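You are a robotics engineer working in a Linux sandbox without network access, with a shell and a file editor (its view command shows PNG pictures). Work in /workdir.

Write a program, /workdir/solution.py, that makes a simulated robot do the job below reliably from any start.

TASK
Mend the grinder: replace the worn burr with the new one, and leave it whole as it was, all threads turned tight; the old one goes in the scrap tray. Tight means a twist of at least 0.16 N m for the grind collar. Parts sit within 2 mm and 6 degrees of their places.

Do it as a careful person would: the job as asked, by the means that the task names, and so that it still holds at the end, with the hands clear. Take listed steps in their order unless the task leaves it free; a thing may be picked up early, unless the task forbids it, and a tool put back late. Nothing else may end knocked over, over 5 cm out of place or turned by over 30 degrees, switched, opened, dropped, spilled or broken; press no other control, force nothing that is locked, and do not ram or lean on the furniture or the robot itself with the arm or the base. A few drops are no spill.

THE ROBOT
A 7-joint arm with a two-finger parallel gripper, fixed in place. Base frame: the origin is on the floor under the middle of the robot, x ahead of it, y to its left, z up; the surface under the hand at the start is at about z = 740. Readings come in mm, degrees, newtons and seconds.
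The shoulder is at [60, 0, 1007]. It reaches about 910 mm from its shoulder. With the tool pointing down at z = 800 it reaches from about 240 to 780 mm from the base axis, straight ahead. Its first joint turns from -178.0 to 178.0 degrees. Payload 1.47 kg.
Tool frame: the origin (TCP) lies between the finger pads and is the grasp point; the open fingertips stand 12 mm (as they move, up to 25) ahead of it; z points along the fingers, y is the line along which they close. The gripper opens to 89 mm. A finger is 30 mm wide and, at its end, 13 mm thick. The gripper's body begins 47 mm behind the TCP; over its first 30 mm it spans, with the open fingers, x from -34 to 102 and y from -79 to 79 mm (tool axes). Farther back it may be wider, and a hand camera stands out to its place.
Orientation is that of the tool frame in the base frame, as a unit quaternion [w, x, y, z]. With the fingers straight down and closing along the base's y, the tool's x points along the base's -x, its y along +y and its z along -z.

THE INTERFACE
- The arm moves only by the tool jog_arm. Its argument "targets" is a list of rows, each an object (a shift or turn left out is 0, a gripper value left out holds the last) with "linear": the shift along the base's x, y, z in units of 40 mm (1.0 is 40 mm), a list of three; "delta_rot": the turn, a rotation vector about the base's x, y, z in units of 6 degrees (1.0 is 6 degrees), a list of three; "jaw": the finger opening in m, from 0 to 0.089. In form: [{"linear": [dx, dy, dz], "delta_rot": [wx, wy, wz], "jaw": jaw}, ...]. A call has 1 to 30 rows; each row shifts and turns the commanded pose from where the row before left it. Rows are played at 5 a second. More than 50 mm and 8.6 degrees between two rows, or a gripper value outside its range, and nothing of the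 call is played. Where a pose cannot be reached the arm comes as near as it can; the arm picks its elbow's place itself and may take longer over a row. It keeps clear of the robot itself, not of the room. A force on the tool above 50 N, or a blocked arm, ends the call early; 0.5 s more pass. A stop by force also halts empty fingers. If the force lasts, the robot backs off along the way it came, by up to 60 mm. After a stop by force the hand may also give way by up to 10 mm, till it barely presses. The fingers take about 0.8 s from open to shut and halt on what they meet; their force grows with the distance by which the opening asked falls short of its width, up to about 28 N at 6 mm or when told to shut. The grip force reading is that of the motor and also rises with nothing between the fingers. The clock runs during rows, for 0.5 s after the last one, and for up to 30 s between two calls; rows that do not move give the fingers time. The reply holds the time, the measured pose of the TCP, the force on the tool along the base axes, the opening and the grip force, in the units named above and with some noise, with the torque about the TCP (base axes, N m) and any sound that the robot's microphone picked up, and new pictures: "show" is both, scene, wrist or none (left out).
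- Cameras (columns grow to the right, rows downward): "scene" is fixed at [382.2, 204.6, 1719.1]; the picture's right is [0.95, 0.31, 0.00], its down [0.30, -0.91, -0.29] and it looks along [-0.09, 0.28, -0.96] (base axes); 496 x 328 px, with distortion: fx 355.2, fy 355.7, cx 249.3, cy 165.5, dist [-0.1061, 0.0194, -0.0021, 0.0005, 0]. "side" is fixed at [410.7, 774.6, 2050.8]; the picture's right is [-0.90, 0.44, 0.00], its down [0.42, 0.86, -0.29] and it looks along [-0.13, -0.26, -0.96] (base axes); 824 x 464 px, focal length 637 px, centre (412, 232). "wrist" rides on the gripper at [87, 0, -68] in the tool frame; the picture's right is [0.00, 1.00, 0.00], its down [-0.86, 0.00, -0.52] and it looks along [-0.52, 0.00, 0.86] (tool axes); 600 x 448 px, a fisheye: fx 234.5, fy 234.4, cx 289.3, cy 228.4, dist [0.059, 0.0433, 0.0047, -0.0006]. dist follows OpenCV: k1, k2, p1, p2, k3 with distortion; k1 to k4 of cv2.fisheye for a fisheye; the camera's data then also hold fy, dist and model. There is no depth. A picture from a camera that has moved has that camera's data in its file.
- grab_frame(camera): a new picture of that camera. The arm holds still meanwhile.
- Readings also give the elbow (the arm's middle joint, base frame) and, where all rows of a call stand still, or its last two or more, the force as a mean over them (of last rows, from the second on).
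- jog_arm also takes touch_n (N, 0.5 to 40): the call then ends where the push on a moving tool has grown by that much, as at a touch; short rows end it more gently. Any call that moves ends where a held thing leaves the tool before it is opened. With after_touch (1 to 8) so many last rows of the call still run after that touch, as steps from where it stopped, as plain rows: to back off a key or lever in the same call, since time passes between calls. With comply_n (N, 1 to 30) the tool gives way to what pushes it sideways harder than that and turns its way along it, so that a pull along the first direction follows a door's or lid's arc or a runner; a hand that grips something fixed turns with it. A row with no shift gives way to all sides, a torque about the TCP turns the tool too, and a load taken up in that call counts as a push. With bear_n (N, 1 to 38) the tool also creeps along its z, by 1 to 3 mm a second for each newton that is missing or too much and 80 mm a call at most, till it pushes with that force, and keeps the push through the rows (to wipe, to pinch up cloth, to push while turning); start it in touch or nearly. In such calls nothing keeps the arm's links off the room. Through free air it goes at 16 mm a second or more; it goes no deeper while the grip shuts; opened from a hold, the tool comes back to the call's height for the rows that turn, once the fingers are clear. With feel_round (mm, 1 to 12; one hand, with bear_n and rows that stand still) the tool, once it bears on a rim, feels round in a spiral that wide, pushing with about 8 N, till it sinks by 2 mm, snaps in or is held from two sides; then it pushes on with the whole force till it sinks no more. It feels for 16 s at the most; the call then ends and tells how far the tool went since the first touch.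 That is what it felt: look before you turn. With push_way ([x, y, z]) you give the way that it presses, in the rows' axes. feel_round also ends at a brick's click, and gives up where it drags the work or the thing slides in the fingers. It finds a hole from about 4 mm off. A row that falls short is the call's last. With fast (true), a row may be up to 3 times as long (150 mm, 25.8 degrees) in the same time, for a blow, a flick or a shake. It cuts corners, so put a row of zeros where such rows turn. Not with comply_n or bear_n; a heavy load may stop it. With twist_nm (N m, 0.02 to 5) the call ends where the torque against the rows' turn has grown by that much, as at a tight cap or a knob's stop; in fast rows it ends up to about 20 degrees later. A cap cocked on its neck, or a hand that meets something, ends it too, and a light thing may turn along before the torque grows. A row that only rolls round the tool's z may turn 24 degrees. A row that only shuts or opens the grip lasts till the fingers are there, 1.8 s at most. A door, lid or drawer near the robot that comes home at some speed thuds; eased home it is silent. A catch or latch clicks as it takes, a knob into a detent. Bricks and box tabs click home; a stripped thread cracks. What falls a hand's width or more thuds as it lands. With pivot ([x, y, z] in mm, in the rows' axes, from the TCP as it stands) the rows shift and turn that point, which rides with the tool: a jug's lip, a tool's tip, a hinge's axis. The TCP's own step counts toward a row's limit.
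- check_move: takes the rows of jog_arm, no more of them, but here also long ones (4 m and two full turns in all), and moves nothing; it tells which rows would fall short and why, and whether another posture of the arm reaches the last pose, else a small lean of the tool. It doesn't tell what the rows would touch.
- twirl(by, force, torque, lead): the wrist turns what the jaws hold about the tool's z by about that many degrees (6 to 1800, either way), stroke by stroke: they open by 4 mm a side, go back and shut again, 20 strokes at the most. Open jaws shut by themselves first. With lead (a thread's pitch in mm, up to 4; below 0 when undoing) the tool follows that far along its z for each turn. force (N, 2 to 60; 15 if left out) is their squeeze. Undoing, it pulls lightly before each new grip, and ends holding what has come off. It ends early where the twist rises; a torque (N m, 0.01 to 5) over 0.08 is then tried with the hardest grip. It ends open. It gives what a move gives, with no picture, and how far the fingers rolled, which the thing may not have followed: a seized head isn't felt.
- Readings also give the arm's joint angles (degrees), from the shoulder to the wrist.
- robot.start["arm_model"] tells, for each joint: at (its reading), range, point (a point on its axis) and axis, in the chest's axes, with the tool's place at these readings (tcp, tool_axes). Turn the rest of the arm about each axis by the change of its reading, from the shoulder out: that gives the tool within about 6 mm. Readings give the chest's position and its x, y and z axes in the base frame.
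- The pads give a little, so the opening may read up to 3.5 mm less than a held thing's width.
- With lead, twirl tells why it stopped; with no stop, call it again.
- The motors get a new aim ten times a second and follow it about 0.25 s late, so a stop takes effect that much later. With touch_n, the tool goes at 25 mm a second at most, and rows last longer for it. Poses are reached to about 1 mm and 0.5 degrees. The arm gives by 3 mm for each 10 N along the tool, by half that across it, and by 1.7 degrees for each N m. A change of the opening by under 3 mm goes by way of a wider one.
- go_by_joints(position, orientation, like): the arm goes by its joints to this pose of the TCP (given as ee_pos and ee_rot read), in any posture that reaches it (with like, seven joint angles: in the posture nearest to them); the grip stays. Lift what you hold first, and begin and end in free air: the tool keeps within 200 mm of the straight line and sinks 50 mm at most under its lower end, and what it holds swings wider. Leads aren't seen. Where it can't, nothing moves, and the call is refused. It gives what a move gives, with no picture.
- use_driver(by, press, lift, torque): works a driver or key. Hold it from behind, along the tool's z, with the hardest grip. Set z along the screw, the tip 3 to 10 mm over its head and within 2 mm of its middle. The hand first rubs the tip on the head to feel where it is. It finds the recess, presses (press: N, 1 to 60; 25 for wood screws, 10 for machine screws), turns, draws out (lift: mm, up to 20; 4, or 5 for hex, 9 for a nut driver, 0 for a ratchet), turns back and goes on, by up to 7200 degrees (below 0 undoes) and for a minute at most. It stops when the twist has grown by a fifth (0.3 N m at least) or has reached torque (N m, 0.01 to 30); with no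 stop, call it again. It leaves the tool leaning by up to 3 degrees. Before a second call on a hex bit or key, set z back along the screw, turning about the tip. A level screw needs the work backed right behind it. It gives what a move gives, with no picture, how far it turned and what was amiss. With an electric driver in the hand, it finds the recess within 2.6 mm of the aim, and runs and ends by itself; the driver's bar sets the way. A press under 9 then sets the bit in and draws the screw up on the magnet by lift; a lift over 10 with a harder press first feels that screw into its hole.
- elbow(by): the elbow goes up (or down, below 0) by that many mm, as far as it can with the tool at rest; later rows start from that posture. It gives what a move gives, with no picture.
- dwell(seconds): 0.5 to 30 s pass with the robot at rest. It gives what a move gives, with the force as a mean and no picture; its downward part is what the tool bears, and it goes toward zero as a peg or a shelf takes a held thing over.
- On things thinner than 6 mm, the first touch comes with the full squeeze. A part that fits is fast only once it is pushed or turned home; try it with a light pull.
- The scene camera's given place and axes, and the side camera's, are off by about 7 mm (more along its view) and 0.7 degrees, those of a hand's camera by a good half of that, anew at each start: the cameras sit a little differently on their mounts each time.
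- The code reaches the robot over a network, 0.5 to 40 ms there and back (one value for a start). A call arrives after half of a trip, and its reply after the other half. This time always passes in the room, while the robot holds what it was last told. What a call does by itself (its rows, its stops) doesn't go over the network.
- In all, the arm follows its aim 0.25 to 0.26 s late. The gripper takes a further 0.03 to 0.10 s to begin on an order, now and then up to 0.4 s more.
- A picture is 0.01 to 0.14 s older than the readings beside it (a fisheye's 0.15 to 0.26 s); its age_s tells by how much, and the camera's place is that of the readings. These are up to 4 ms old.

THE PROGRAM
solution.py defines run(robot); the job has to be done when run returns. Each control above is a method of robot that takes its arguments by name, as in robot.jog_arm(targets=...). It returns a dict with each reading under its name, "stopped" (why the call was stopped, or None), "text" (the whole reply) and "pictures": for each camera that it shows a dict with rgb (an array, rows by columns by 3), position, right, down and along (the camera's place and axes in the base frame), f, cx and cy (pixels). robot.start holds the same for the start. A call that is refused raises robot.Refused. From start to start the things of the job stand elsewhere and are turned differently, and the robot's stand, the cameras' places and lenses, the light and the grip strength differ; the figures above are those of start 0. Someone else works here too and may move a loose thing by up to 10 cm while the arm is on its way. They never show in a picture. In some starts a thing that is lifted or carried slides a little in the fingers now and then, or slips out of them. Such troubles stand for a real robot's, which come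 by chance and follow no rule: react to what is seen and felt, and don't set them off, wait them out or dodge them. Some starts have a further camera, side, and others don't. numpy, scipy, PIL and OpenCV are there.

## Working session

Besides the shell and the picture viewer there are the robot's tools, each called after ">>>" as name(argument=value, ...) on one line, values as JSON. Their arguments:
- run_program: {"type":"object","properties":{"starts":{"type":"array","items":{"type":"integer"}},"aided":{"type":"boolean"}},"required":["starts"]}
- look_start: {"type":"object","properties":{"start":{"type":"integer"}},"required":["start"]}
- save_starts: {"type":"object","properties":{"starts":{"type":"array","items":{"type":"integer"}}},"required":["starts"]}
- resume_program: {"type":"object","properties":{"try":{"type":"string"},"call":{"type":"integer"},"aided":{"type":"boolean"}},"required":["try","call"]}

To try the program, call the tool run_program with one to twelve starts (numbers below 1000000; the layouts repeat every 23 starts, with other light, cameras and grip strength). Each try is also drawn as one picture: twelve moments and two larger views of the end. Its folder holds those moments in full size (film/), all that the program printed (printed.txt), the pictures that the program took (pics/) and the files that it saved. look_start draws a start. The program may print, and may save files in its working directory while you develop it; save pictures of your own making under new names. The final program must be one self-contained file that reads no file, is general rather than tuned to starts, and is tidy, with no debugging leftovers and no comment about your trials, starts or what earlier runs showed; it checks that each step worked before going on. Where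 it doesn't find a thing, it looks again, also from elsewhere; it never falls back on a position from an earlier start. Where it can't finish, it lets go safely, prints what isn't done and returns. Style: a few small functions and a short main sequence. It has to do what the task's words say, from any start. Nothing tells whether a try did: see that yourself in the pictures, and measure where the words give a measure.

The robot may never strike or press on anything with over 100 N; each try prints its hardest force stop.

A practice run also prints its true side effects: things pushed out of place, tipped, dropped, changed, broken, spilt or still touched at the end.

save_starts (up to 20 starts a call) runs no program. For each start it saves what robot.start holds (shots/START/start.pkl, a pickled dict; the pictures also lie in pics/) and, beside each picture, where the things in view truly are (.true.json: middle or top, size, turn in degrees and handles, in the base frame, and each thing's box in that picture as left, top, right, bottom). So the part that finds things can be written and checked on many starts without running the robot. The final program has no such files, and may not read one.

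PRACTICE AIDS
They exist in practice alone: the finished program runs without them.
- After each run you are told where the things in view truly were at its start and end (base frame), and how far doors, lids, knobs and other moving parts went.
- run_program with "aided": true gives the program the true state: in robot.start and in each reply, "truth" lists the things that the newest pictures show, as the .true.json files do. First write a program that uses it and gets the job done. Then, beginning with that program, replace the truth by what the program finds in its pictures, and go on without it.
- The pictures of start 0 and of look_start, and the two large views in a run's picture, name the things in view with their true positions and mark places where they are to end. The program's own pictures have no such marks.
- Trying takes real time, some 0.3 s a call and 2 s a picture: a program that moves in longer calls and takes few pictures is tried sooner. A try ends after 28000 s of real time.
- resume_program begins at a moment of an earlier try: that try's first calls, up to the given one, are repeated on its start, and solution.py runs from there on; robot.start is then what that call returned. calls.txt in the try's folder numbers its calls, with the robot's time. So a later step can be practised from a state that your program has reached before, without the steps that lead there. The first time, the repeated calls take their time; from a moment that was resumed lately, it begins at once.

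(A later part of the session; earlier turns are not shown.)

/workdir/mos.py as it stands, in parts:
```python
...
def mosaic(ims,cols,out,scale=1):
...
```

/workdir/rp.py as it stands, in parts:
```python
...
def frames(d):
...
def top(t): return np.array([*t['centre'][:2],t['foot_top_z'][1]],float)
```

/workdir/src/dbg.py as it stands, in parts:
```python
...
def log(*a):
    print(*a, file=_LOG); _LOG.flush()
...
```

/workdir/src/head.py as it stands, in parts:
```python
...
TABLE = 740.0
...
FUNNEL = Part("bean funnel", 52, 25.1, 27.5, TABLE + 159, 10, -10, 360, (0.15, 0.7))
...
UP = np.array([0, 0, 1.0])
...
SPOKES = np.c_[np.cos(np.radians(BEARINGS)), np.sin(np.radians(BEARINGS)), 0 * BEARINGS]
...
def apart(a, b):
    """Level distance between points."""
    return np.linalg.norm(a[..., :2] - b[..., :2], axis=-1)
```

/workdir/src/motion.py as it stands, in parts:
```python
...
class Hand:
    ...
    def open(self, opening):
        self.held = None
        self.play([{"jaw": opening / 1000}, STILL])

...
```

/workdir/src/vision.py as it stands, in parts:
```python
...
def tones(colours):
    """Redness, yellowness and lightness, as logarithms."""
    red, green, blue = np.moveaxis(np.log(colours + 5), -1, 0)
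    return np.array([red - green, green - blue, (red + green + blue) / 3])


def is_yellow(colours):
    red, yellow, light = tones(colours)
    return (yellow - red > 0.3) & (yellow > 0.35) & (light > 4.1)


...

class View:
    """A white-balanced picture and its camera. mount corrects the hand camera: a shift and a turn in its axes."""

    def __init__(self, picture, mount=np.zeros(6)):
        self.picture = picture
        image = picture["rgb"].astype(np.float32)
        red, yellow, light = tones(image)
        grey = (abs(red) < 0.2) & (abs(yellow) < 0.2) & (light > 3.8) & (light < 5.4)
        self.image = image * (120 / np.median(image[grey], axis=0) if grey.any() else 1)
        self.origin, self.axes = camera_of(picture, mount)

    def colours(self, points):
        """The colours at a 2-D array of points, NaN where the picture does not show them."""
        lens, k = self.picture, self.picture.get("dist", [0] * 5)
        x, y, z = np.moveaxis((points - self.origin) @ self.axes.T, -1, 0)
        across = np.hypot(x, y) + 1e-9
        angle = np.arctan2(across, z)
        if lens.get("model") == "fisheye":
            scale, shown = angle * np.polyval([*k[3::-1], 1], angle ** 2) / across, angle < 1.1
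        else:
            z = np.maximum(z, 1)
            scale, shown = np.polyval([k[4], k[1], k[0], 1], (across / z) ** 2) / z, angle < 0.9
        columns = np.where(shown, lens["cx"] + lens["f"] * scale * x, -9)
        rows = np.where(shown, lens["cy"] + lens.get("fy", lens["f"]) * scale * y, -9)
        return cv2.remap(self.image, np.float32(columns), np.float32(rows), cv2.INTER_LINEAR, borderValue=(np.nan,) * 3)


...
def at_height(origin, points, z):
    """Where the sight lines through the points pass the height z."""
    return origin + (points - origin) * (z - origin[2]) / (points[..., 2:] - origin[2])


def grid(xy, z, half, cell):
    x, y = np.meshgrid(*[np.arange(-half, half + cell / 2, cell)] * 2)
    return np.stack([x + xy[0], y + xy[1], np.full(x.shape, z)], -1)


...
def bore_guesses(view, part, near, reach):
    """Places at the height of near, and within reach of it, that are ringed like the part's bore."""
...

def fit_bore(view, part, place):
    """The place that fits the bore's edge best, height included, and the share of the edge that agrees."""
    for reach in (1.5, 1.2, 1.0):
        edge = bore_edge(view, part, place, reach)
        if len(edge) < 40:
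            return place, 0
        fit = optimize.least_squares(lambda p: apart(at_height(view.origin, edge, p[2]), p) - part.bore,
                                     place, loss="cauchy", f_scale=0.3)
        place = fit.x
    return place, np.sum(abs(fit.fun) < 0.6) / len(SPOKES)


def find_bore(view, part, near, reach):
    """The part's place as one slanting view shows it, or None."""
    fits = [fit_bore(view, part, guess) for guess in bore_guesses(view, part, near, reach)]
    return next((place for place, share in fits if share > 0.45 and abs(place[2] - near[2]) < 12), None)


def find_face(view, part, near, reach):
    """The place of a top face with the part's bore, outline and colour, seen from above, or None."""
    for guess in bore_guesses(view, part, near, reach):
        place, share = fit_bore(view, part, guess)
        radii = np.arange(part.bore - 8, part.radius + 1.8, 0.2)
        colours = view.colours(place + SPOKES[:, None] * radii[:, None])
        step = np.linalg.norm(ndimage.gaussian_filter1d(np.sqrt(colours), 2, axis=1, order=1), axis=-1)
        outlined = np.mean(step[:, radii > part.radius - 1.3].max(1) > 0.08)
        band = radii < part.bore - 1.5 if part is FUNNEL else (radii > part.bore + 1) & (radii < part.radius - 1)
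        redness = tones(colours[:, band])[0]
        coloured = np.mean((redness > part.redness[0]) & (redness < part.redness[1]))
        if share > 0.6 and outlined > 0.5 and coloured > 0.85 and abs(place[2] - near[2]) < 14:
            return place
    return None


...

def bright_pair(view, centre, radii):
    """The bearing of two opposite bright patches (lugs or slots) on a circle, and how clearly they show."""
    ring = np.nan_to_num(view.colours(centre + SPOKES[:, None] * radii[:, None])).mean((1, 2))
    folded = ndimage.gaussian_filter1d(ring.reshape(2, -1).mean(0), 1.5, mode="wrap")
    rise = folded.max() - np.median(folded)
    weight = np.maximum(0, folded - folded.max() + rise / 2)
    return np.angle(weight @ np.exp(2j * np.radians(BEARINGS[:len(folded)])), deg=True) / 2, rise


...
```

```bash
cd /workdir; cat > t14.py <<'E'
exec(open('src/head.py').read()+open('src/vision.py').read())
from rp import *; from mos import mosaic
ims=[]
def best(d,name,after,k=1):
    F,m,ax=frames(d); c=[]
    for n in F:
        if n>after:
            p=F[n]; t=p['truth'].get(name)
            if t: v=View(p,m); c.append((apart(v.origin,top(t))+.3*v.origin[2],n,v,t))
    for _,n,v,t in sorted(c,key=lambda x:x[0])[:k]:
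        print(d,n,t['centre'],t['yaw'],t['tilt'],v.origin.round()); p=np.array(t['centre'],float)
        ims.append(np.nan_to_num(v.colours(grid(p,p[2],60,.5))).clip(0,255).astype(np.uint8)[::-1,:,::-1])
best('runs/021_start12','worn burr',242); best('runs/021_start29','bean funnel',71); best('runs/018_start1','new burr',264); best('runs/021_start48','new burr',30,1)
F,m,ax=frames('runs/021_start37')
for n in F:
    t=F[n]['truth'].get('bean funnel')
    if 470<n<600 and t and t['centre'][2]>850: print(n,t['centre'],t['tilt'],F[n]['pose'])
F,m,ax=frames('runs/021_start42')
for n in F:
    t=F[n]['truth'].get('bean funnel')
    if 560<n<580 and t and t['centre'][2]>850: print(n,t['centre'],t['tilt'],F[n]['pose'])
mosaic(ims,4,'v/a.png')
E
python3 t14.py; awk '/^#3[4-6] /,/TROUBLE/' runs/021_start16/log.txt | head -5 | cut -c1-260; grep -e "\.\. " runs/021_start48/log.txt | head -3
```

```text
runs/021_start12 562 [269.0, 530.0, 759.0] 81.0 90 [316. 516. 983.]
runs/021_start29 96 [462.0, 475.0, 767.0] -16.0 63 [461. 479. 977.]
runs/018_start1 538 [245.0, 352.0, 752.0] -38.0 180 [243. 352. 990.]
runs/021_start48 331 [183.0, 313.0, 752.0] 35.0 0 [184. 307. 937.]
479 [-28.0, 535.0, 890.0] 0 [-2.830e+01  5.344e+02  9.117e+02 -8.080e+01 -2.000e-01 -0.000e+00]
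585 [-26.0, 426.0, 896.0] 1 [-2.580e+01  4.247e+02  9.130e+02 -7.880e+01 -3.000e-01 -2.000e-01]
571 [59.0, 448.0, 882.0] 0 [ 5.830e+01  4.484e+02  9.131e+02 -8.970e+01 -3.000e-01  3.000e-01]
#34 jog_arm n=2  t=58.7 p=[171.8, 430.7, 1049.0] a=[-104.5, 0.1, 0.1] j7=-1.4 F=[-0.16, -0.22, -0.01] T=[0.0, -0.02, -0.01] w=89.0 
#35 grab_frame n=0 {'camera': 'wrist'}
      | taken
>> learn_grinder  
#36 jog_arm n=30  t=63.0 p=[-20.6, 210.9, 1047.8] a=[144.4, 0.0, 0.0] j7=130.9 F=[-0.7, 0.1, -0.5] T=[-0.03, -0.06, -0.02] w=89.0 
   .. find_face new burr [220.1 514.  764. ] 130 -> None
   .. find_face new burr [184.1 316.  764. ] 130 -> [184.1 312.2 758.2]
   .. cross_sight new burr [184.1 312.1 764. ] -> [184.1 312.1 767. ]
```

View /workdir/v/a.png

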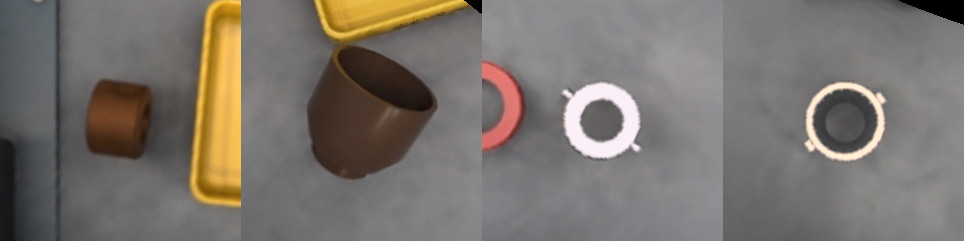

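```bash
cd /workdir; cat > t16.py <<'E'
exec(open('src/head.py').read()+open('src/vision.py').read())
from rp import *; from mos import mosaic
np.set_printoptions(suppress=True,linewidth=200,precision=2)
F,m,ax=frames('runs/021_start16'); ims=[]
for n in list(F)[:5]:
    v=View(F[n]); p=np.array([170,430,899.]); print(n,F[n]['pose'],[ (g[:2].round(),)+fit_bore(v,FUNNEL,g) for g in bore_guesses(v,FUNNEL,p,25)][:2])
    ims.append(np.nan_to_num(v.colours(grid(p,899,60,.6))).clip(0,255).astype(np.uint8)[::-1,:,::-1])
mosaic(ims,6,'v/a.png')
E
python3 t16.py; head -40 runs/021_start16/log.txt | cut -c1-130 | grep -v taken | head -14
```

```text
3 [ 170.8  428.2 1049.4 -104.4   -0.1   -0.1] [(array([169., 428.]), array([168.12, 425.2 , 887.66]), np.float64(1.0)), (array([159., 452.]), array([159.73, 451.84, 898.27]), np.float64(0.22777777777777777))]
6 [ 168.5  429.3 1050.3  145.7    0.     0. ] [(array([169., 432.]), array([165.88, 433.39, 888.47]), np.float64(0.9444444444444444)), (array([185., 410.]), array([184.48, 410.65, 895.07]), np.float64(0.22777777777777777))]
9 [ 169.3  432.7 1049.2    5.6   -0.1    0.1] [(array([171., 430.]), array([175.5 , 430.18, 886.38]), np.float64(0.9777777777777777)), (array([163., 432.]), array([163.13, 430.63, 898.31]), np.float64(0.4111111111111111))]
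12 [ -28.7  462.4 1079.7 -149.1    0.2    0.3] [(array([163., 431.]), array([166.89, 428.01, 887.99]), np.float64(1.0)), (array([154., 437.]), array([151.6 , 437.88, 901.71]), np.float64(0.4388888888888889))]
15 [ -29.4  462.5 1079.8   -9.3    0.1    0.3] [(array([164., 431.]), array([188.66, 426.74, 875.93]), np.float64(0.6944444444444444)), (array([146., 432.]), array([148.13, 432.68, 897.72]), np.float64(0.20555555555555555))]
>> learn_grinder  
#1 jog_arm n=14  t=4.9 p=[170.7, 428.1, 1049.0] a=[-104.5, -0.2, -0.1] j7=0.5 F=[-0.8, 0.8, -1.0] T=[-0.01, -0.03, -0.01] w=89.0 
#2 jog_arm n=2  t=5.8 p=[170.8, 428.2, 1049.4] a=[-104.4, -0.1, -0.1] j7=0.4 F=[-0.23, -0.16, 0.24] T=[0.03, 0.01, 0.02] w=89.0 
#3 grab_frame n=0 {'camera': 'wrist'}
#4 jog_arm n=14  t=9.2 p=[168.5, 429.3, 1050.4] a=[145.6, 0.0, 0.0] j7=110.4 F=[0.5, 0.7, -0.2] T=[0.02, 0.02, 0.01] w=89.0 
#5 jog_arm n=2  t=10.2 p=[168.5, 429.3, 1050.3] a=[145.7, 0.0, 0.0] j7=110.3 F=[-0.13, 0.07, 0.04] T=[-0.03, 0.01, 0.01] w=89.0 
#6 grab_frame n=0 {'camera': 'wrist'}
#7 jog_arm n=28  t=16.5 p=[169.4, 432.7, 1049.2] a=[5.7, -0.1, 0.1] j7=-108.8 F=[-0.1, 0.4, 0.0] T=[0.02, 0.06, 0.04] w=89.0 
#8 jog_arm n=2  t=17.4 p=[169.3, 432.7, 1049.2] a=[5.6, -0.1, 0.1] j7=-108.7 F=[0.17, -0.18, 0.01] T=[-0.01, 0.0, 0.0] w=89.0 
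#9 grab_frame n=0 {'camera': 'wrist'}
#10 jog_arm n=20  t=22.1 p=[-28.9, 462.5, 1080.0] a=[-149.3, 0.2, 0.3] j7=70.0 F=[-0.5, 0.7, 0.3] T=[-0.01, -0.02, 0.0] w=89.0 
#11 jog_arm n=2  t=23.0 p=[-28.7, 462.4, 1079.7] a=[-149.1, 0.2, 0.3] j7=69.8 F=[0.3, -0.18, 0.14] T=[-0.01, 0.01, -0.02] w=89.0 
#12 grab_frame n=0 {'camera': 'wrist'}
#13 jog_arm n=18  t=27.2 p=[-29.4, 462.5, 1079.8] a=[-9.3, 0.1, 0.3] j7=-70.2 F=[-0.2, 0.3, -0.1] T=[0.03, 0.0, -0.01] w=89.0 
```

View /workdir/v/a.png

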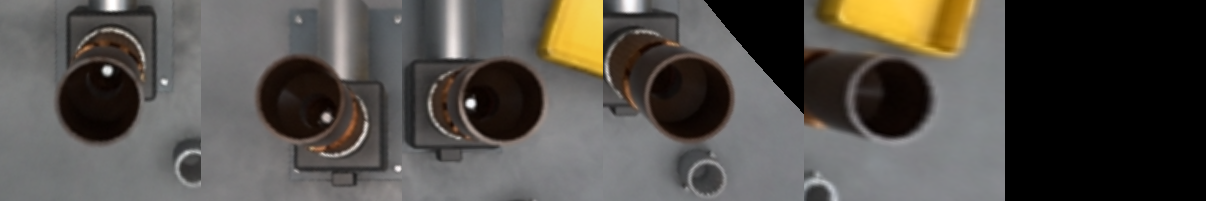

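```bash
cd /workdir; python3 - <<'E'
h=open('/workdir/src/head.py').read()
a=h.index('# seat:'); b=h.index('UP = ')
h=h[:a]+'''# bore, radius, foot: the radii of its top opening, its body and its lower end; seat: its place's height in the grinder;
# entry: the depth of its close fit; grip: the TCP's height over its place; symmetry: the turn that leaves it as it was;
# redness: the range of log(red / green) seen from above; tilts: the ways it can come to rest, other than upright.
Part = namedtuple("Part", "name height bore radius foot seat entry grip symmetry redness tilts")
FUNNEL = Part("bean funnel", 52, 25.1, 27.5, 16, TABLE + 159, 10, -10, 360, (0.15, 0.7), (63, 90, 180))
COLLAR = Part("grind collar", 39, 18.6, 28.3, 28.3, TABLE + 117, 6, -9, 360, (-0.1, 0.75), (90, 180))
RETAINER = Part("burr retainer", 11, 14.1, 22.5, 22.5, TABLE + 104, 7, 14, 360, (0.25, 1.5), (90, 180))
WORN_BURR = Part("worn burr", 24, 15.15, 18.5, 18.5, TABLE + 100, 12, 15, 180, (0.2, 0.9), (90, 180))
NEW_BURR = WORN_BURR._replace(name="new burr", redness=(-0.2, 0.15))
Match = namedtuple("Match", "score middle tilt bearing")

'''+h[b:]
open('/workdir/src/head.py','w').write(h)
v=open('/workdir/src/vision.py').read()
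v=v.replace('''    fits = [fit_bore(view, part, guess) for guess in bore_guesses(view, part, near, reach)]
    return next((place for place, share in fits if share > 0.45 and abs(place[2] - near[2]) < 12), None)''','''    fits = [fit_bore(view, part, guess) for guess in bore_guesses(view, part, near, reach)]
    return next((place for place, share in fits if share > 0.45), None)''')
v=v.replace('''def fit_bore(view, part, place):
    """The place that fits the bore's edge best, height included, and the share of the edge that agrees."""
    for reach''','''def fit_bore(view, part, guess):
    """The place that fits the bore's edge best, height included, and the share of the edge that agrees."""
    place = guess
    for reach''').replace('''    return place, np.sum(abs(fit.fun) < 0.6) / len(SPOKES)''','''    right_size = abs(place[2] - guess[2]) < 6 + 0.07 * (view.origin[2] - guess[2])
    return place, right_size * np.sum(abs(fit.fun) < 0.6) / len(SPOKES)''')
v=v.replace('''        redness = tones(colours[:, band])[0]
        coloured = np.mean((redness > part.redness[0]) & (redness < part.redness[1]))
        if share > 0.6 and outlined > 0.5 and coloured > 0.85 and abs(place[2] - near[2]) < 14:''','''        if share > 0.6 and outlined > 0.5 and has_colour(colours[:, band], part).mean() > 0.85:''')
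v=v.replace('''class View:''','''def has_colour(colours, part):
    redness = tones(colours)[0]
    return (redness > part.redness[0]) & (redness < part.redness[1]) & ~is_yellow(colours) if part is WORN_BURR else \\
        (redness > part.redness[0]) & (redness < part.redness[1])


class View:''').replace(''' & ~is_yellow(colours) if part is WORN_BURR else \\
        (redness > part.redness[0]) & (redness < part.redness[1])''','')
v=v.replace('''def bright_pair(''','''def rims(part, tilt, bearing):
    """Points on the part's rims, from its middle, when its top is tilted toward that bearing."""
    circles = [SPOKES[::4] * radius + UP * part.height * z for radius, z in ((part.foot, -0.5), (part.radius, -0.08), (part.radius, 0.5))]
    return Rotation.from_euler("ZY", (bearing, tilt), degrees=True).apply(np.vstack(circles))


def edge_field(image):
    """Edges as complex numbers at twice their direction, so that it does not matter which side is the brighter."""
    down, across = np.gradient(ndimage.gaussian_filter(np.atleast_3d(image), (1, 1, 0)), axis=(0, 1))
    return np.nan_to_num((across + 1j * down) ** 2).sum(-1)


def match_outline(view, part, near, reach):
    """The way of lying on the table, within reach of near, whose outline and colour match the view best."""
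    points = grid(near, TABLE + 20, reach + 45, 1.0)
    colours = view.colours(points)
    edges, coloured = edge_field(np.sqrt(colours)), np.float64(has_colour(colours, part))
    edges /= abs(edges) + 0.12 ** 2
    matches = []
    for tilt in part.tilts:
        for bearing in range(0, 360, 10) if tilt < 180 else [0]:
            body = rims(part, tilt, bearing)
            middle = np.r_[near[:2], TABLE - body[:, 2].min()]
            outline = at_height(view.origin, middle + body, TABLE + 20) - at_height(view.origin, middle, TABLE + 20)
            shape = cv2.fillConvexPoly(np.zeros((91, 91)), cv2.convexHull(np.int32((outline[:, :2] + 45) * 16)), 1, shift=4)
            border, band = edge_field(shape), shape - ndimage.binary_erosion(shape, iterations=4)
            score = cv2.filter2D(edges.real, -1, border.real) + cv2.filter2D(edges.imag, -1, border.imag)
            score *= np.minimum(1, cv2.filter2D(coloured, -1, band) / band.sum() / 0.7) * (apart(points, near) < reach) / abs(border).sum()
            best = np.unravel_index(score.argmax(), score.shape)
            matches.append(Match(score[best], at_height(view.origin, points[best], middle[2]), tilt, bearing))
    return max(matches, key=lambda match: match.score)


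def bright_pair(''')
open('/workdir/src/vision.py','w').write(v)
E
cat > t17.py <<'E'
exec(open('src/head.py').read()+open('src/vision.py').read())
from rp import *; from mos import mosaic; import time
np.set_printoptions(suppress=True,linewidth=200,precision=1)
ims=[]
def draw(v,part,M):
    im=np.nan_to_num(v.colours(grid(M.middle,M.middle[2],50,.5))).clip(0,255).astype(np.uint8)[...,::-1].copy()
    o=at_height(v.origin,M.middle+rims(part,M.tilt,M.bearing),M.middle[2])-M.middle
    cv2.polylines(im,[cv2.convexHull(np.int32(o[:,:2]*2+100))],True,(0,255,0)); cv2.putText(im,'%s %.2f %d'%(part.name.split()[0],M.score,M.tilt),(2,14),0,.45,(255,255,255)); ims.append(im)
def test(d,part,after,before,show=2):
    F,m,ax=frames(d); R=[]; t=None
    for n in F:
        if n>after and F[n]['truth'].get(part.name): t=F[n]['truth'][part.name]; break
    for n in F:
        if after<n<before and F[n]['pose'][2]<1000:
            v=View(F[n],m); t0=time.time(); M=match_outline(v,part,v.origin,55); R.append((M.score,n,v,M))
    R.sort(key=lambda r:-r[0]); print(d,part.name,t and (t['centre'],t['tilt'],t['yaw']),len(R),round(time.time()-t0,2))
    for s,n,v,M in R[:5]: print('   ',n,round(s,2),M.middle,M.tilt,M.bearing,'cam off',round(apart(v.origin,M.middle)))
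    for s,n,v,M in R[:show]: draw(v,part,M)
if __name__=='__main__':
    test('runs/021_start12',WORN_BURR,242,320); test('runs/021_start29',FUNNEL,71,141); test('runs/018_start1',NEW_BURR,264,325); test('runs/020_start0',NEW_BURR,20,26,1); test('runs/021_start29',NEW_BURR,71,141,3); test('runs/018_start12',COLLAR,143,216,2)
    mosaic(ims,6,'v/a.png')
E
python3 t17.py
```

```text
runs/021_start12 worn burr ([269.0, 530.0, 759.0], 90, 81.0) 14 1.3
    302 0.43 [133.7 751.  758.5] 90 90 cam off 34
    278 0.41 [401.4 560.6 758.5] 90 80 cam off 22
    266 0.4 [332.2 558.  758.5] 90 0 cam off 49
    294 0.4 [118.5 764.7 758.5] 90 190 cam off 55
    270 0.39 [408.3 551.3 758.5] 90 170 cam off 41
runs/021_start29 bean funnel ([462.0, 475.0, 767.0], 63, -16.0) 12 1.96
    132 0.96 [271.7 479.6 766. ] 180 0 cam off 4
    96 0.94 [462.  475.5 766.4] 63 60 cam off 4
    112 0.49 [505.1 607.3 766.4] 63 10 cam off 9
    100 0.46 [470.1 553.3 766.4] 63 190 cam off 32
    104 0.45 [505.5 605.2 766.4] 63 10 cam off 50
runs/018_start1 new burr ([245.0, 352.0, 752.0], 180, -38.0) 10 0.91
    284 0.77 [244.7 352.5 752. ] 180 0 cam off 3
    312 0.62 [120.9 535.3 758.5] 90 0 cam off 23
    316 0.6 [120.4 489.3 752. ] 180 0 cam off 9
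    304 0.46 [ 31.3 267.  758.5] 90 80 cam off 9
    296 0.39 [576.3 263.9 758.5] 90 90 cam off 47
runs/020_start0 new burr ([320.0, 389.0, 759.0], 90, -13.0) 1 1.19
    24 0.49 [276.9 399.1 752. ] 180 0 cam off 7
runs/021_start29 new burr ([329.0, 382.0, 752.0], 0, -171.0) 12 1.06
    108 0.65 [271.9 532.7 758.5] 90 0 cam off 35
    116 0.5 [312.1 631.3 758.5] 90 90 cam off 51
    124 0.45 [126.9 649.5 752. ] 180 0 cam off 42
    96 0.38 [497.3 508.6 758.5] 90 230 cam off 47
    132 0.37 [227.5 478.6 758.5] 90 0 cam off 40
runs/018_start12 grind collar ([22.0, 322.0, 19.0], 180, 66.0) 12 1.5
    200 0.74 [170.1 478.5 759.5] 180 0 cam off 7
    175 0.72 [125.2 765.5 768.3] 90 0 cam off 35
    188 0.55 [277.9 758.8 768.3] 90 90 cam off 31
    163 0.53 [203.8 579.2 768.3] 90 0 cam off 30
    179 0.42 [389.9 513.7 768.3] 90 80 cam off 26
```

View /workdir/v/a.png

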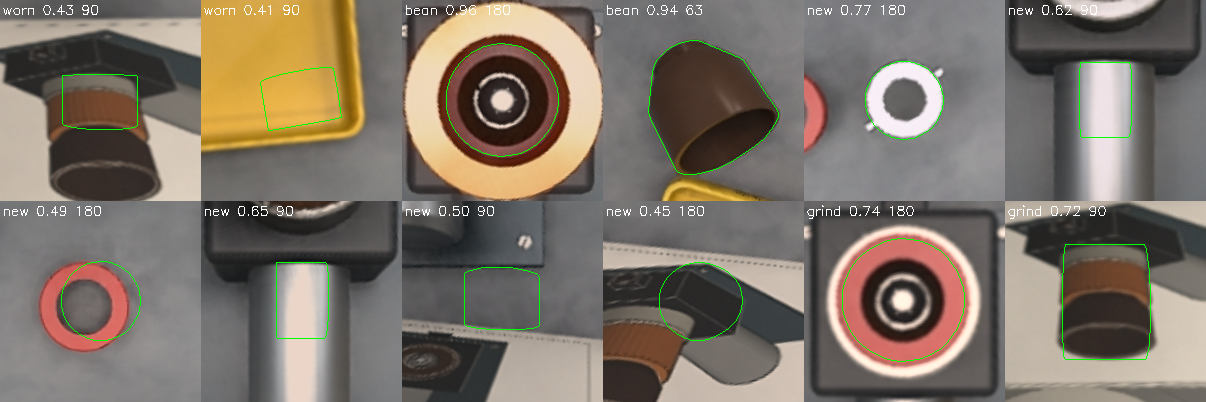

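```bash
cd /workdir; ls; wc -l src/*.py; cat mk.sh; cat src/head.py
```

```text
__pycache__
camlib.py
data.py
e1.py
e10.py
e11.py
e2.py
e3.py
e4.py
e5.py
e6.py
e7.py
e8.py
e9.py
lf.py
lib.py
ls_starts.py
mk.sh
mos.py
mounts.pkl
pics
rep.py
rp.py
runs
shots
slips.py
solution.py
src
start0
t1.py
t10.py
t11.py
t12.py
t13.py
t14.py
t15.py
t16.py
t17.py
t2.py
t3.py
t4.py
t5.py
t6.py
t7.py
t8.py
t9.py
v
   45 src/dbg.py
   54 src/head.py
   44 src/ins.py
  380 src/job.py
  409 src/job0.py
  101 src/motion.py
   94 src/motion0.py
  275 src/vision.py
   66 src/vision0.py
   76 src/x1.py
   34 src/x2.py
 1578 total
#!/bin/bash
cd /workdir; cat "${@/#/src/}" > solution.py; python3 -m py_compile solution.py
"""Mends the grinder: takes it apart, scraps the worn burr, fits the new one and puts it together again.

Lengths are in mm and angles in degrees, in the base frame. A hand pose is (x, y, z, yaw, pitch, roll),
with the fingers down at zero angles. The place of a part is the middle of its top face.
"""
from collections import namedtuple
from contextlib import suppress

import cv2
import numpy as np
from scipy import ndimage, optimize
from scipy.spatial.transform import Rotation

TABLE = 740.0
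HOLDER_TOP = TABLE + 88
TRAY_FLOOR, TRAY_RIM, TRAY_SIZE = TABLE + 4, TABLE + 28, (100, 120)
THREAD_RISE, THREAD_TURN = 1.5 / 360, 1075  # mm for each degree, and degrees from loose to tight
TIGHT = 0.26  # N m, with a margin over the 0.16 asked for

# bore, radius, foot: the radii of its top opening, its body and its lower end; seat: its place's height in the grinder;
# entry: the depth of its close fit; grip: the TCP's height over its place; symmetry: the turn that leaves it as it was;
# redness: the range of log(red / green) seen from above; tilts: the ways it can come to rest, other than upright.
Part = namedtuple("Part", "name height bore radius foot seat entry grip symmetry redness tilts")
FUNNEL = Part("bean funnel", 52, 25.1, 27.5, 16, TABLE + 159, 10, -10, 360, (0.15, 0.7), (63, 90, 180))
COLLAR = Part("grind collar", 39, 18.6, 28.3, 28.3, TABLE + 117, 6, -9, 360, (-0.1, 0.75), (90, 180))
RETAINER = Part("burr retainer", 11, 14.1, 22.5, 22.5, TABLE + 104, 7, 14, 360, (0.25, 1.5), (90, 180))
WORN_BURR = Part("worn burr", 24, 15.15, 18.5, 18.5, TABLE + 100, 12, 15, 180, (0.2, 0.9), (90, 180))
NEW_BURR = WORN_BURR._replace(name="new burr", redness=(-0.2, 0.15))
Match = namedtuple("Match", "score middle tilt bearing")

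UP = np.array([0, 0, 1.0])
SHOULDER = np.array([60.0, 0])
CAMERA_REACH = 87  # the hand camera stands this far out along the tool's x
CAMERA_SEAT = np.array([0, -39.3, -102.2])  # the same camera from the TCP, in its own axes
POINTING_DOWN = Rotation.from_quat([0, 1, 0, 0])
STILL = {"linear": [0, 0, 0]}
BEARINGS = np.arange(0, 360, 2)
SPOKES = np.c_[np.cos(np.radians(BEARINGS)), np.sin(np.radians(BEARINGS)), 0 * BEARINGS]


class Trouble(Exception):
    """A step did not work out."""


def require(condition, trouble):
    if not condition:
        raise Trouble(trouble)


def apart(a, b):
    """Level distance between points."""
    return np.linalg.norm(a[..., :2] - b[..., :2], axis=-1)
```

```bash
cd /workdir; cat src/vision.py
```

```text
# ---------------------------------------------------------------- seeing

def tones(colours):
    """Redness, yellowness and lightness, as logarithms."""
    red, green, blue = np.moveaxis(np.log(colours + 5), -1, 0)
    return np.array([red - green, green - blue, (red + green + blue) / 3])


def is_yellow(colours):
    red, yellow, light = tones(colours)
    return (yellow - red > 0.3) & (yellow > 0.35) & (light > 4.1)


def is_brown(colours):
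    red, yellow, light = tones(colours)
    return (red > 0.14) & (yellow > 0.05) & (light < 4.1)


def has_colour(colours, part):
    redness = tones(colours)[0]
    return (redness > part.redness[0]) & (redness < part.redness[1])


class View:
    """A white-balanced picture and its camera. mount corrects the hand camera: a shift and a turn in its axes."""

    def __init__(self, picture, mount=np.zeros(6)):
        self.picture = picture
        image = picture["rgb"].astype(np.float32)
        red, yellow, light = tones(image)
        grey = (abs(red) < 0.2) & (abs(yellow) < 0.2) & (light > 3.8) & (light < 5.4)
        self.image = image * (120 / np.median(image[grey], axis=0) if grey.any() else 1)
        self.origin, self.axes = camera_of(picture, mount)

    def colours(self, points):
        """The colours at a 2-D array of points, NaN where the picture does not show them."""
        lens, k = self.picture, self.picture.get("dist", [0] * 5)
        x, y, z = np.moveaxis((points - self.origin) @ self.axes.T, -1, 0)
        across = np.hypot(x, y) + 1e-9
        angle = np.arctan2(across, z)
        if lens.get("model") == "fisheye":
            scale, shown = angle * np.polyval([*k[3::-1], 1], angle ** 2) / across, angle < 1.1
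        else:
            z = np.maximum(z, 1)
            scale, shown = np.polyval([k[4], k[1], k[0], 1], (across / z) ** 2) / z, angle < 0.9
        columns = np.where(shown, lens["cx"] + lens["f"] * scale * x, -9)
        rows = np.where(shown, lens["cy"] + lens.get("fy", lens["f"]) * scale * y, -9)
        return cv2.remap(self.image, np.float32(columns), np.float32(rows), cv2.INTER_LINEAR, borderValue=(np.nan,) * 3)


def camera_of(picture, mount):
    axes = np.array([picture[name] for name in ("right", "down", "along")])
    origin = picture["tcp"] + (CAMERA_SEAT + mount[:3]) @ axes if "tcp" in picture else np.array(picture["position"])
    return origin, Rotation.from_rotvec(mount[3:], degrees=True).as_matrix() @ axes


def at_height(origin, points, z):
    """Where the sight lines through the points pass the height z."""
    return origin + (points - origin) * (z - origin[2]) / (points[..., 2:] - origin[2])


def grid(xy, z, half, cell):
    x, y = np.meshgrid(*[np.arange(-half, half + cell / 2, cell)] * 2)
    return np.stack([x + xy[0], y + xy[1], np.full(x.shape, z)], -1)


def peaks(score, points, floor, spacing=9):
    """The points at which the score peaks above the floor, best first."""
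    score = score + 1e-9 * np.arange(score.size).reshape(score.shape)
    chosen = (score == ndimage.maximum_filter(score, spacing)) & (score > floor)
    return points[chosen][np.argsort(-score[chosen])]


def face_level(view, part, points):
    """A level that is higher on the part's top face than in its bore."""
    return np.sqrt(view.colours(points)) @ ((1, -0.4, 0) if part is RETAINER else (1, 0, 0))


def bore_guesses(view, part, near, reach):
    """Places at the height of near, and within reach of it, that are ringed like the part's bore."""
    points = grid(near, near[2], round(reach) + 32, 1.0)
    slope = np.nan_to_num(np.gradient(cv2.GaussianBlur(face_level(view, part, points), (5, 5), 1)))
    slope /= np.hypot(*slope) + 0.08
    outward = np.mgrid[-30:31, -30:31]
    distance = np.hypot(*outward) + 1e-9
    band = np.exp(-0.5 * (distance - part.bore) ** 2)
    score = sum(cv2.filter2D(s, -1, band * o / distance / band.sum()) for s, o in zip(slope, outward))
    return peaks(score * (apart(points, near) <= reach), points, 0.12)[:4]


def bore_edge(view, part, place, reach):
    """Points of the bore's edge, looked for within reach of where it would be."""
    points = place + SPOKES[:, None] * (part.bore + np.arange(-reach - 1, reach + 1.05, 0.1))[:, None]
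    slope = np.nan_to_num(ndimage.gaussian_filter1d(face_level(view, part, points), 4, order=1))[:, 10:-10]
    steepest = slope.argmax(1)
    clear = (steepest > 0) & (steepest < slope.shape[1] - 1) & (slope.max(1) > 0.012)
    return points[np.arange(len(points)), steepest + 10][clear]


def fit_bore(view, part, guess):
    """The place that fits the bore's edge best, height included, and the share of the edge that agrees."""
    place = guess
    for reach in (1.5, 1.2, 1.0):
        edge = bore_edge(view, part, place, reach)
        if len(edge) < 40:
            return place, 0
        fit = optimize.least_squares(lambda p: apart(at_height(view.origin, edge, p[2]), p) - part.bore,
                                     place, loss="cauchy", f_scale=0.3)
        place = fit.x
    right_size = abs(place[2] - guess[2]) < 6 + 0.07 * (view.origin[2] - guess[2])
    return place, right_size * np.sum(abs(fit.fun) < 0.6) / len(SPOKES)


def find_bore(view, part, near, reach):
    """The part's place as one slanting view shows it, or None."""
    fits = [fit_bore(view, part, guess) for guess in bore_guesses(view, part, near, reach)]
    return next((place for place, share in fits if share > 0.45), None)


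def find_face(view, part, near, reach):
    """The place of a top face with the part's bore, outline and colour, seen from above, or None."""
    for guess in bore_guesses(view, part, near, reach):
        place, share = fit_bore(view, part, guess)
        radii = np.arange(part.bore - 8, part.radius + 1.8, 0.2)
        colours = view.colours(place + SPOKES[:, None] * radii[:, None])
        step = np.linalg.norm(ndimage.gaussian_filter1d(np.sqrt(colours), 2, axis=1, order=1), axis=-1)
        outlined = np.mean(step[:, radii > part.radius - 1.3].max(1) > 0.08)
        band = radii < part.bore - 1.5 if part is FUNNEL else (radii > part.bore + 1) & (radii < part.radius - 1)
        if share > 0.6 and outlined > 0.5 and has_colour(colours[:, band], part).mean() > 0.85:
            return place
    return None


def cross_sight(view, part, place):
    """The place seen from above, with the height that this slanting view gives it, or None if the part is not there."""
    places = place + UP * np.arange(-10, 16, 0.25)[:, None]
    near_side = SPOKES[SPOKES @ (view.origin - place) > -0.2 * apart(view.origin, place)]
    outside, inside = (face_level(view, part, places[:, None] + near_side * (part.bore + step)) for step in (0.6, -0.6))
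    contrast = np.sqrt(np.nan_to_num(outside - inside).clip(0)).mean(1)
    seen = places[contrast.argmax()]
    seen[2] = next((z for z in (TABLE + part.height, part.seat) if abs(z - seen[2]) < 2.6), seen[2])
    return seen if contrast.max() > 0.97 else None


def rims(part, tilt, bearing):
    """Points on the part's rims, from its middle, when its top is tilted toward that bearing."""
    circles = [SPOKES[::4] * radius + UP * part.height * z for radius, z in ((part.foot, -0.5), (part.radius, -0.08), (part.radius, 0.5))]
    return Rotation.from_euler("ZY", (bearing, tilt), degrees=True).apply(np.vstack(circles))


def edge_field(image):
    """Edges as complex numbers at twice their direction, so that it does not matter which side is the brighter."""
    down, across = np.gradient(ndimage.gaussian_filter(np.atleast_3d(image), (1, 1, 0)), axis=(0, 1))
    return np.nan_to_num((across + 1j * down) ** 2).sum(-1)


def match_outline(view, part, near, reach):
    """The way of lying on the table, within reach of near, whose outline and colour match the view best."""
    points = grid(near, TABLE + 20, reach + 45, 1.0)
    colours = view.colours(points)
    edges, coloured = edge_field(np.sqrt(colours)), np.float64(has_colour(colours, part))
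    edges /= abs(edges) + 0.12 ** 2
    matches = []
    for tilt in part.tilts:
        for bearing in range(0, 360, 10) if tilt < 180 else [0]:
            body = rims(part, tilt, bearing)
            middle = np.r_[near[:2], TABLE - body[:, 2].min()]
            outline = at_height(view.origin, middle + body, TABLE + 20) - at_height(view.origin, middle, TABLE + 20)
            shape = cv2.fillConvexPoly(np.zeros((91, 91)), cv2.convexHull(np.int32((outline[:, :2] + 45) * 16)), 1, shift=4)
            border, band = edge_field(shape), shape - ndimage.binary_erosion(shape, iterations=4)
            score = cv2.filter2D(edges.real, -1, border.real) + cv2.filter2D(edges.imag, -1, border.imag)
            score *= np.minimum(1, cv2.filter2D(coloured, -1, band) / band.sum() / 0.7) * (apart(points, near) < reach) / abs(border).sum()
            best = np.unravel_index(score.argmax(), score.shape)
            matches.append(Match(score[best], at_height(view.origin, points[best], middle[2]), tilt, bearing))
    return max(matches, key=lambda match: match.score)


def bright_pair(view, centre, radii):
    """The bearing of two opposite bright patches (lugs or slots) on a circle, and how clearly they show."""
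    ring = np.nan_to_num(view.colours(centre + SPOKES[:, None] * radii[:, None])).mean((1, 2))
    folded = ndimage.gaussian_filter1d(ring.reshape(2, -1).mean(0), 1.5, mode="wrap")
    rise = folded.max() - np.median(folded)
    weight = np.maximum(0, folded - folded.max() + rise / 2)
    return np.angle(weight @ np.exp(2j * np.radians(BEARINGS[:len(folded)])), deg=True) / 2, rise


def calibrate(pictures, place):
    """The hand camera's mount and the funnel's place that agree with its rim in all of these pictures."""
    def misfit(guess):
        errors = [guess[:3] / 8, guess[3:6] / 0.8]
        for picture, rays in sights:
            origin, axes = camera_of(picture, guess[:6])
            errors.append(apart(at_height(origin, origin + rays @ axes, FUNNEL.seat), guess[6:8]) - guess[8])
        return np.concatenate(errors)

    guess = np.r_[np.zeros(6), place[:2], FUNNEL.bore]
    for reach in (22, 3):
        sights = []
        for picture in pictures:
            view = View(picture, guess[:6])
            seen = find_bore(view, FUNNEL, np.r_[guess[6:8], FUNNEL.seat], reach)
            if seen is not None:
                sights.append((picture, (bore_edge(view, FUNNEL, seen, 1.0) - view.origin) @ view.axes.T))
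        require(len(sights) > len(pictures) / 2, "the funnel's rim does not show")
        fit = optimize.least_squares(misfit, guess, loss="soft_l1", f_scale=0.2)
        guess = fit.x
    require(np.median(abs(fit.fun)) < 0.5 and abs(guess[8] - FUNNEL.bore) < 1, "the views of the funnel disagree")
    return guess[:6], np.r_[guess[6:8], FUNNEL.seat]


def funnel_guesses(views):
    """Places within the arm's reach where the views show a dark brown disc at the funnel's height."""
    points, score = grid(SHOULDER, FUNNEL.seat, 760, 4), 0
    for view in views:
        brown = np.float32(is_brown(view.colours(points)))
        score += np.maximum(0, ndimage.gaussian_filter(brown, 3) - 1.3 * ndimage.gaussian_filter(brown, 9))
    distance = apart(points, SHOULDER)
    return peaks(score * (distance > 300) * (distance < 720), points, 0.3, 25)[:4]


def find_tray(view, near, reach):
    """The middle of the largest yellow patch, whether it has the tray's size, and the dark area inside it."""
    points = grid(near, TRAY_RIM, reach, 2.0)
    colours = view.colours(points)
    outlines, _ = cv2.findContours(np.uint8(is_yellow(colours)), cv2.RETR_EXTERNAL, cv2.CHAIN_APPROX_NONE)
    outline = max(outlines, key=cv2.contourArea, default=None)
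    if outline is None or cv2.contourArea(outline) < 800:
        return None, False, 0
    box = cv2.minAreaRect(outline)
    green = colours[cv2.fillConvexPoly(np.zeros(points.shape[:2]), np.int32(cv2.boxPoints(box)), 1) > 0, 1]
    whole = np.allclose(2 * np.sort(box[1]), TRAY_SIZE, atol=9)
    return points[0, 0] + 2 * np.r_[box[0], 0], whole, 4 * np.sum(green < 0.3 * np.nanmedian(green))


def table_tones(view, points, sample):
    """Which points look like the bare table at the sample points, and which are pale."""
    colours = cv2.GaussianBlur(view.colours(points), (3, 3), 0)
    red, yellow, light = (tone - np.nanmedian(tone[sample]) for tone in tones(colours))
    plain = (abs(red) < 0.07) & (abs(yellow) < 0.07) & (abs(light) < 0.45) & (np.hypot(*np.gradient(light)) < 0.05)
    return plain, (light > 0.25) & (yellow < 0.3)


def is_bare(view, spot):
    points = grid(spot, TABLE, 57, 3.0)
    disc = apart(points, spot) < 55
    return table_tones(view, points, disc)[0][disc].mean() > 0.98


class TableMap:
    """What views from above show of the table round the grinder."""

    def __init__(self, views, axis):
        self.points = points = grid(axis, TABLE, 450, 3.0)
        around = (apart(points, axis) > 70) & (apart(points, axis) < 170)
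        bare = pale = False
        for view in views:
            plain, light = table_tones(view, points, around)
            patches, _ = ndimage.label(ndimage.binary_opening(plain, iterations=2))
            bare |= (patches > 0) & (np.bincount(patches[around], minlength=patches.size) > 400)[patches]
            pale |= light
        tall = ndimage.binary_opening(~bare & pale & (apart(points, axis) > 135), iterations=4)
        self.room = 3 * depth_in(bare)
        self.from_tall = 3 * (depth_in(~tall) - depth_in(tall))
        on_table = ndimage.uniform_filter(np.float32(bare), 31) > 0.3
        self.things = peaks(3 * ndimage.gaussian_filter(depth_in(~bare), 1) * on_table, points, 7, 13)

    def tall_distance(self, points):
        """How far the points are from anything large and pale that stands on the table, like the leaflet."""
        cells = (points[:, 1::-1] - self.points[0, 0, 1::-1]) / 3
        return ndimage.map_coordinates(self.from_tall, cells.T, order=1, mode="nearest")


def depth_in(mask):
    return ndimage.distance_transform_edt(np.pad(mask, 1))[1:-1, 1:-1]
```

```bash
cd /workdir; cat src/motion.py
```

```text
# ---------------------------------------------------------------- moving

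def attitude(pose):
    return Rotation.from_euler("ZYX", pose[3:], degrees=True) * POINTING_DOWN


def nearest_turn(angle, to, period):
    return angle + period * round((to - angle) / period)


def easy_yaw(place):
    """The yaw that leaves the last joint in the middle of its range here; the camera is then on the outer side."""
    x, y = place[:2] - SHOULDER
    return np.degrees(np.arctan2(y, x)) - 180


def pose_for(place, offset, yaw, pitch=0):
    """The hand pose that brings the point at this offset from the TCP, in tool axes, to the place."""
    pose = np.r_[place, yaw, pitch, 0]
    pose[:3] -= attitude(pose).apply(offset)
    return pose


def rows_between(start, goal, step, turn):
    change = goal - start
    count = int(np.ceil(max(1, np.linalg.norm(change[:3]) / step, np.linalg.norm(change[3:]) / turn)))
    turns = [attitude(start + change * k / count) for k in range(count + 1)]
    return [{"linear": (change[:3] / count / 40).tolist(), "delta_rot": ((b * a.inv()).as_rotvec(degrees=True) / 6).tolist()}
            for a, b in zip(turns, turns[1:])]


def hand_outline(opening):
    """Points on the underside of the fingers, the gripper's body and the camera, in tool axes."""
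    fingers = [(x, side * (opening / 2 + out), z) for x in (-15, 0, 15) for side in (-1, 1)
               for out, z in ((0, 22), (13, 22), (24, -10), (36, -35))]
    body = [(x, y, -47) for x in (-34, 0, 34) for y in (-79, -40, 0, 40, 79)]
    camera = [(x, y, -47) for x in (60, 85, 110) for y in (-28, 0, 28)]
    return np.array(fingers + body + camera)


class Hand:
    """Moves the tool to absolute poses by keeping track of the pose that the arm was last told."""

    def __init__(self, robot):
        self.robot, self.reply = robot, robot.start
        self.rough_yaw = easy_yaw(np.array(self.reply["ee_pos"])) - self.reply["joint angles"][6]
        self.aim, self.doubt = self.pose, 1.0
        self.held = None

    @property
    def pose(self):
        w, x, y, z = self.reply["ee_rot"]
        angles = (Rotation.from_quat([x, y, z, w]) * POINTING_DOWN.inv()).as_euler("ZYX", degrees=True)
        return np.r_[self.reply["ee_pos"], nearest_turn(angles[0], self.rough_yaw, 360), angles[1:]]

    def can_reach(self, *poses):
        rows = [row for a, b in zip((self.aim, *poses), poses) for row in rows_between(a, b, 400, 90)]
        return "would fall short" not in self.robot.check_move(targets=rows)

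    def play(self, rows, **options):
        for first in range(0, len(rows), 30):
            self.reply = self.robot.jog_arm(targets=rows[first:first + 30], **options)
            if self.reply["stopped"] or "out of reach" in self.reply["text"]:
                return False
        return True

    def move(self, goal=None, z=None, yaw=None, step=40, turn=8, rest=0, loaded=False, **options):
        """Goes straight to the goal, or to that height or yaw. Tells whether it got there without a stop."""
        start, goal = self.aim, np.array(self.aim if goal is None else goal)
        goal[2:4] = goal[2] if z is None else z, goal[3] if yaw is None else yaw
        self.rough_yaw = (start[3] + goal[3]) / 2
        arrived = self.play(rows_between(start, goal, step, turn) + [STILL] * rest, **options)
        if not arrived or "bear_n" in options:
            self.aim, self.doubt = self.pose, 0.5
        elif loaded:
            self.aim = goal
        else:
            scatter = (0.35 + min(np.linalg.norm(goal - start), 40) / 40) ** 2
            weight = self.doubt / (self.doubt + scatter)
            self.aim, self.doubt = goal + weight * (self.pose - goal), self.doubt * (1 - weight) + 0.01
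        if self.held and self.reply["width"] < 2 * self.held.radius - 8:
            part, self.held = self.held, None
            raise Trouble(f"the {part.name} slipped out of the fingers")
        return arrived

    def centre_on(self, goal):
        for _ in range(6):
            self.move(goal)
            if apart(self.pose, goal) < 0.45:
                break

    def open(self, opening):
        self.held = None
        self.play([{"jaw": opening / 1000}, STILL])

    def close_on(self, part):
        self.play([{"jaw": 0}, STILL, STILL])
        require(abs(self.reply["width"] - 2 * part.radius) < 4, f"the fingers missed the {part.name}")
        self.held = part
```

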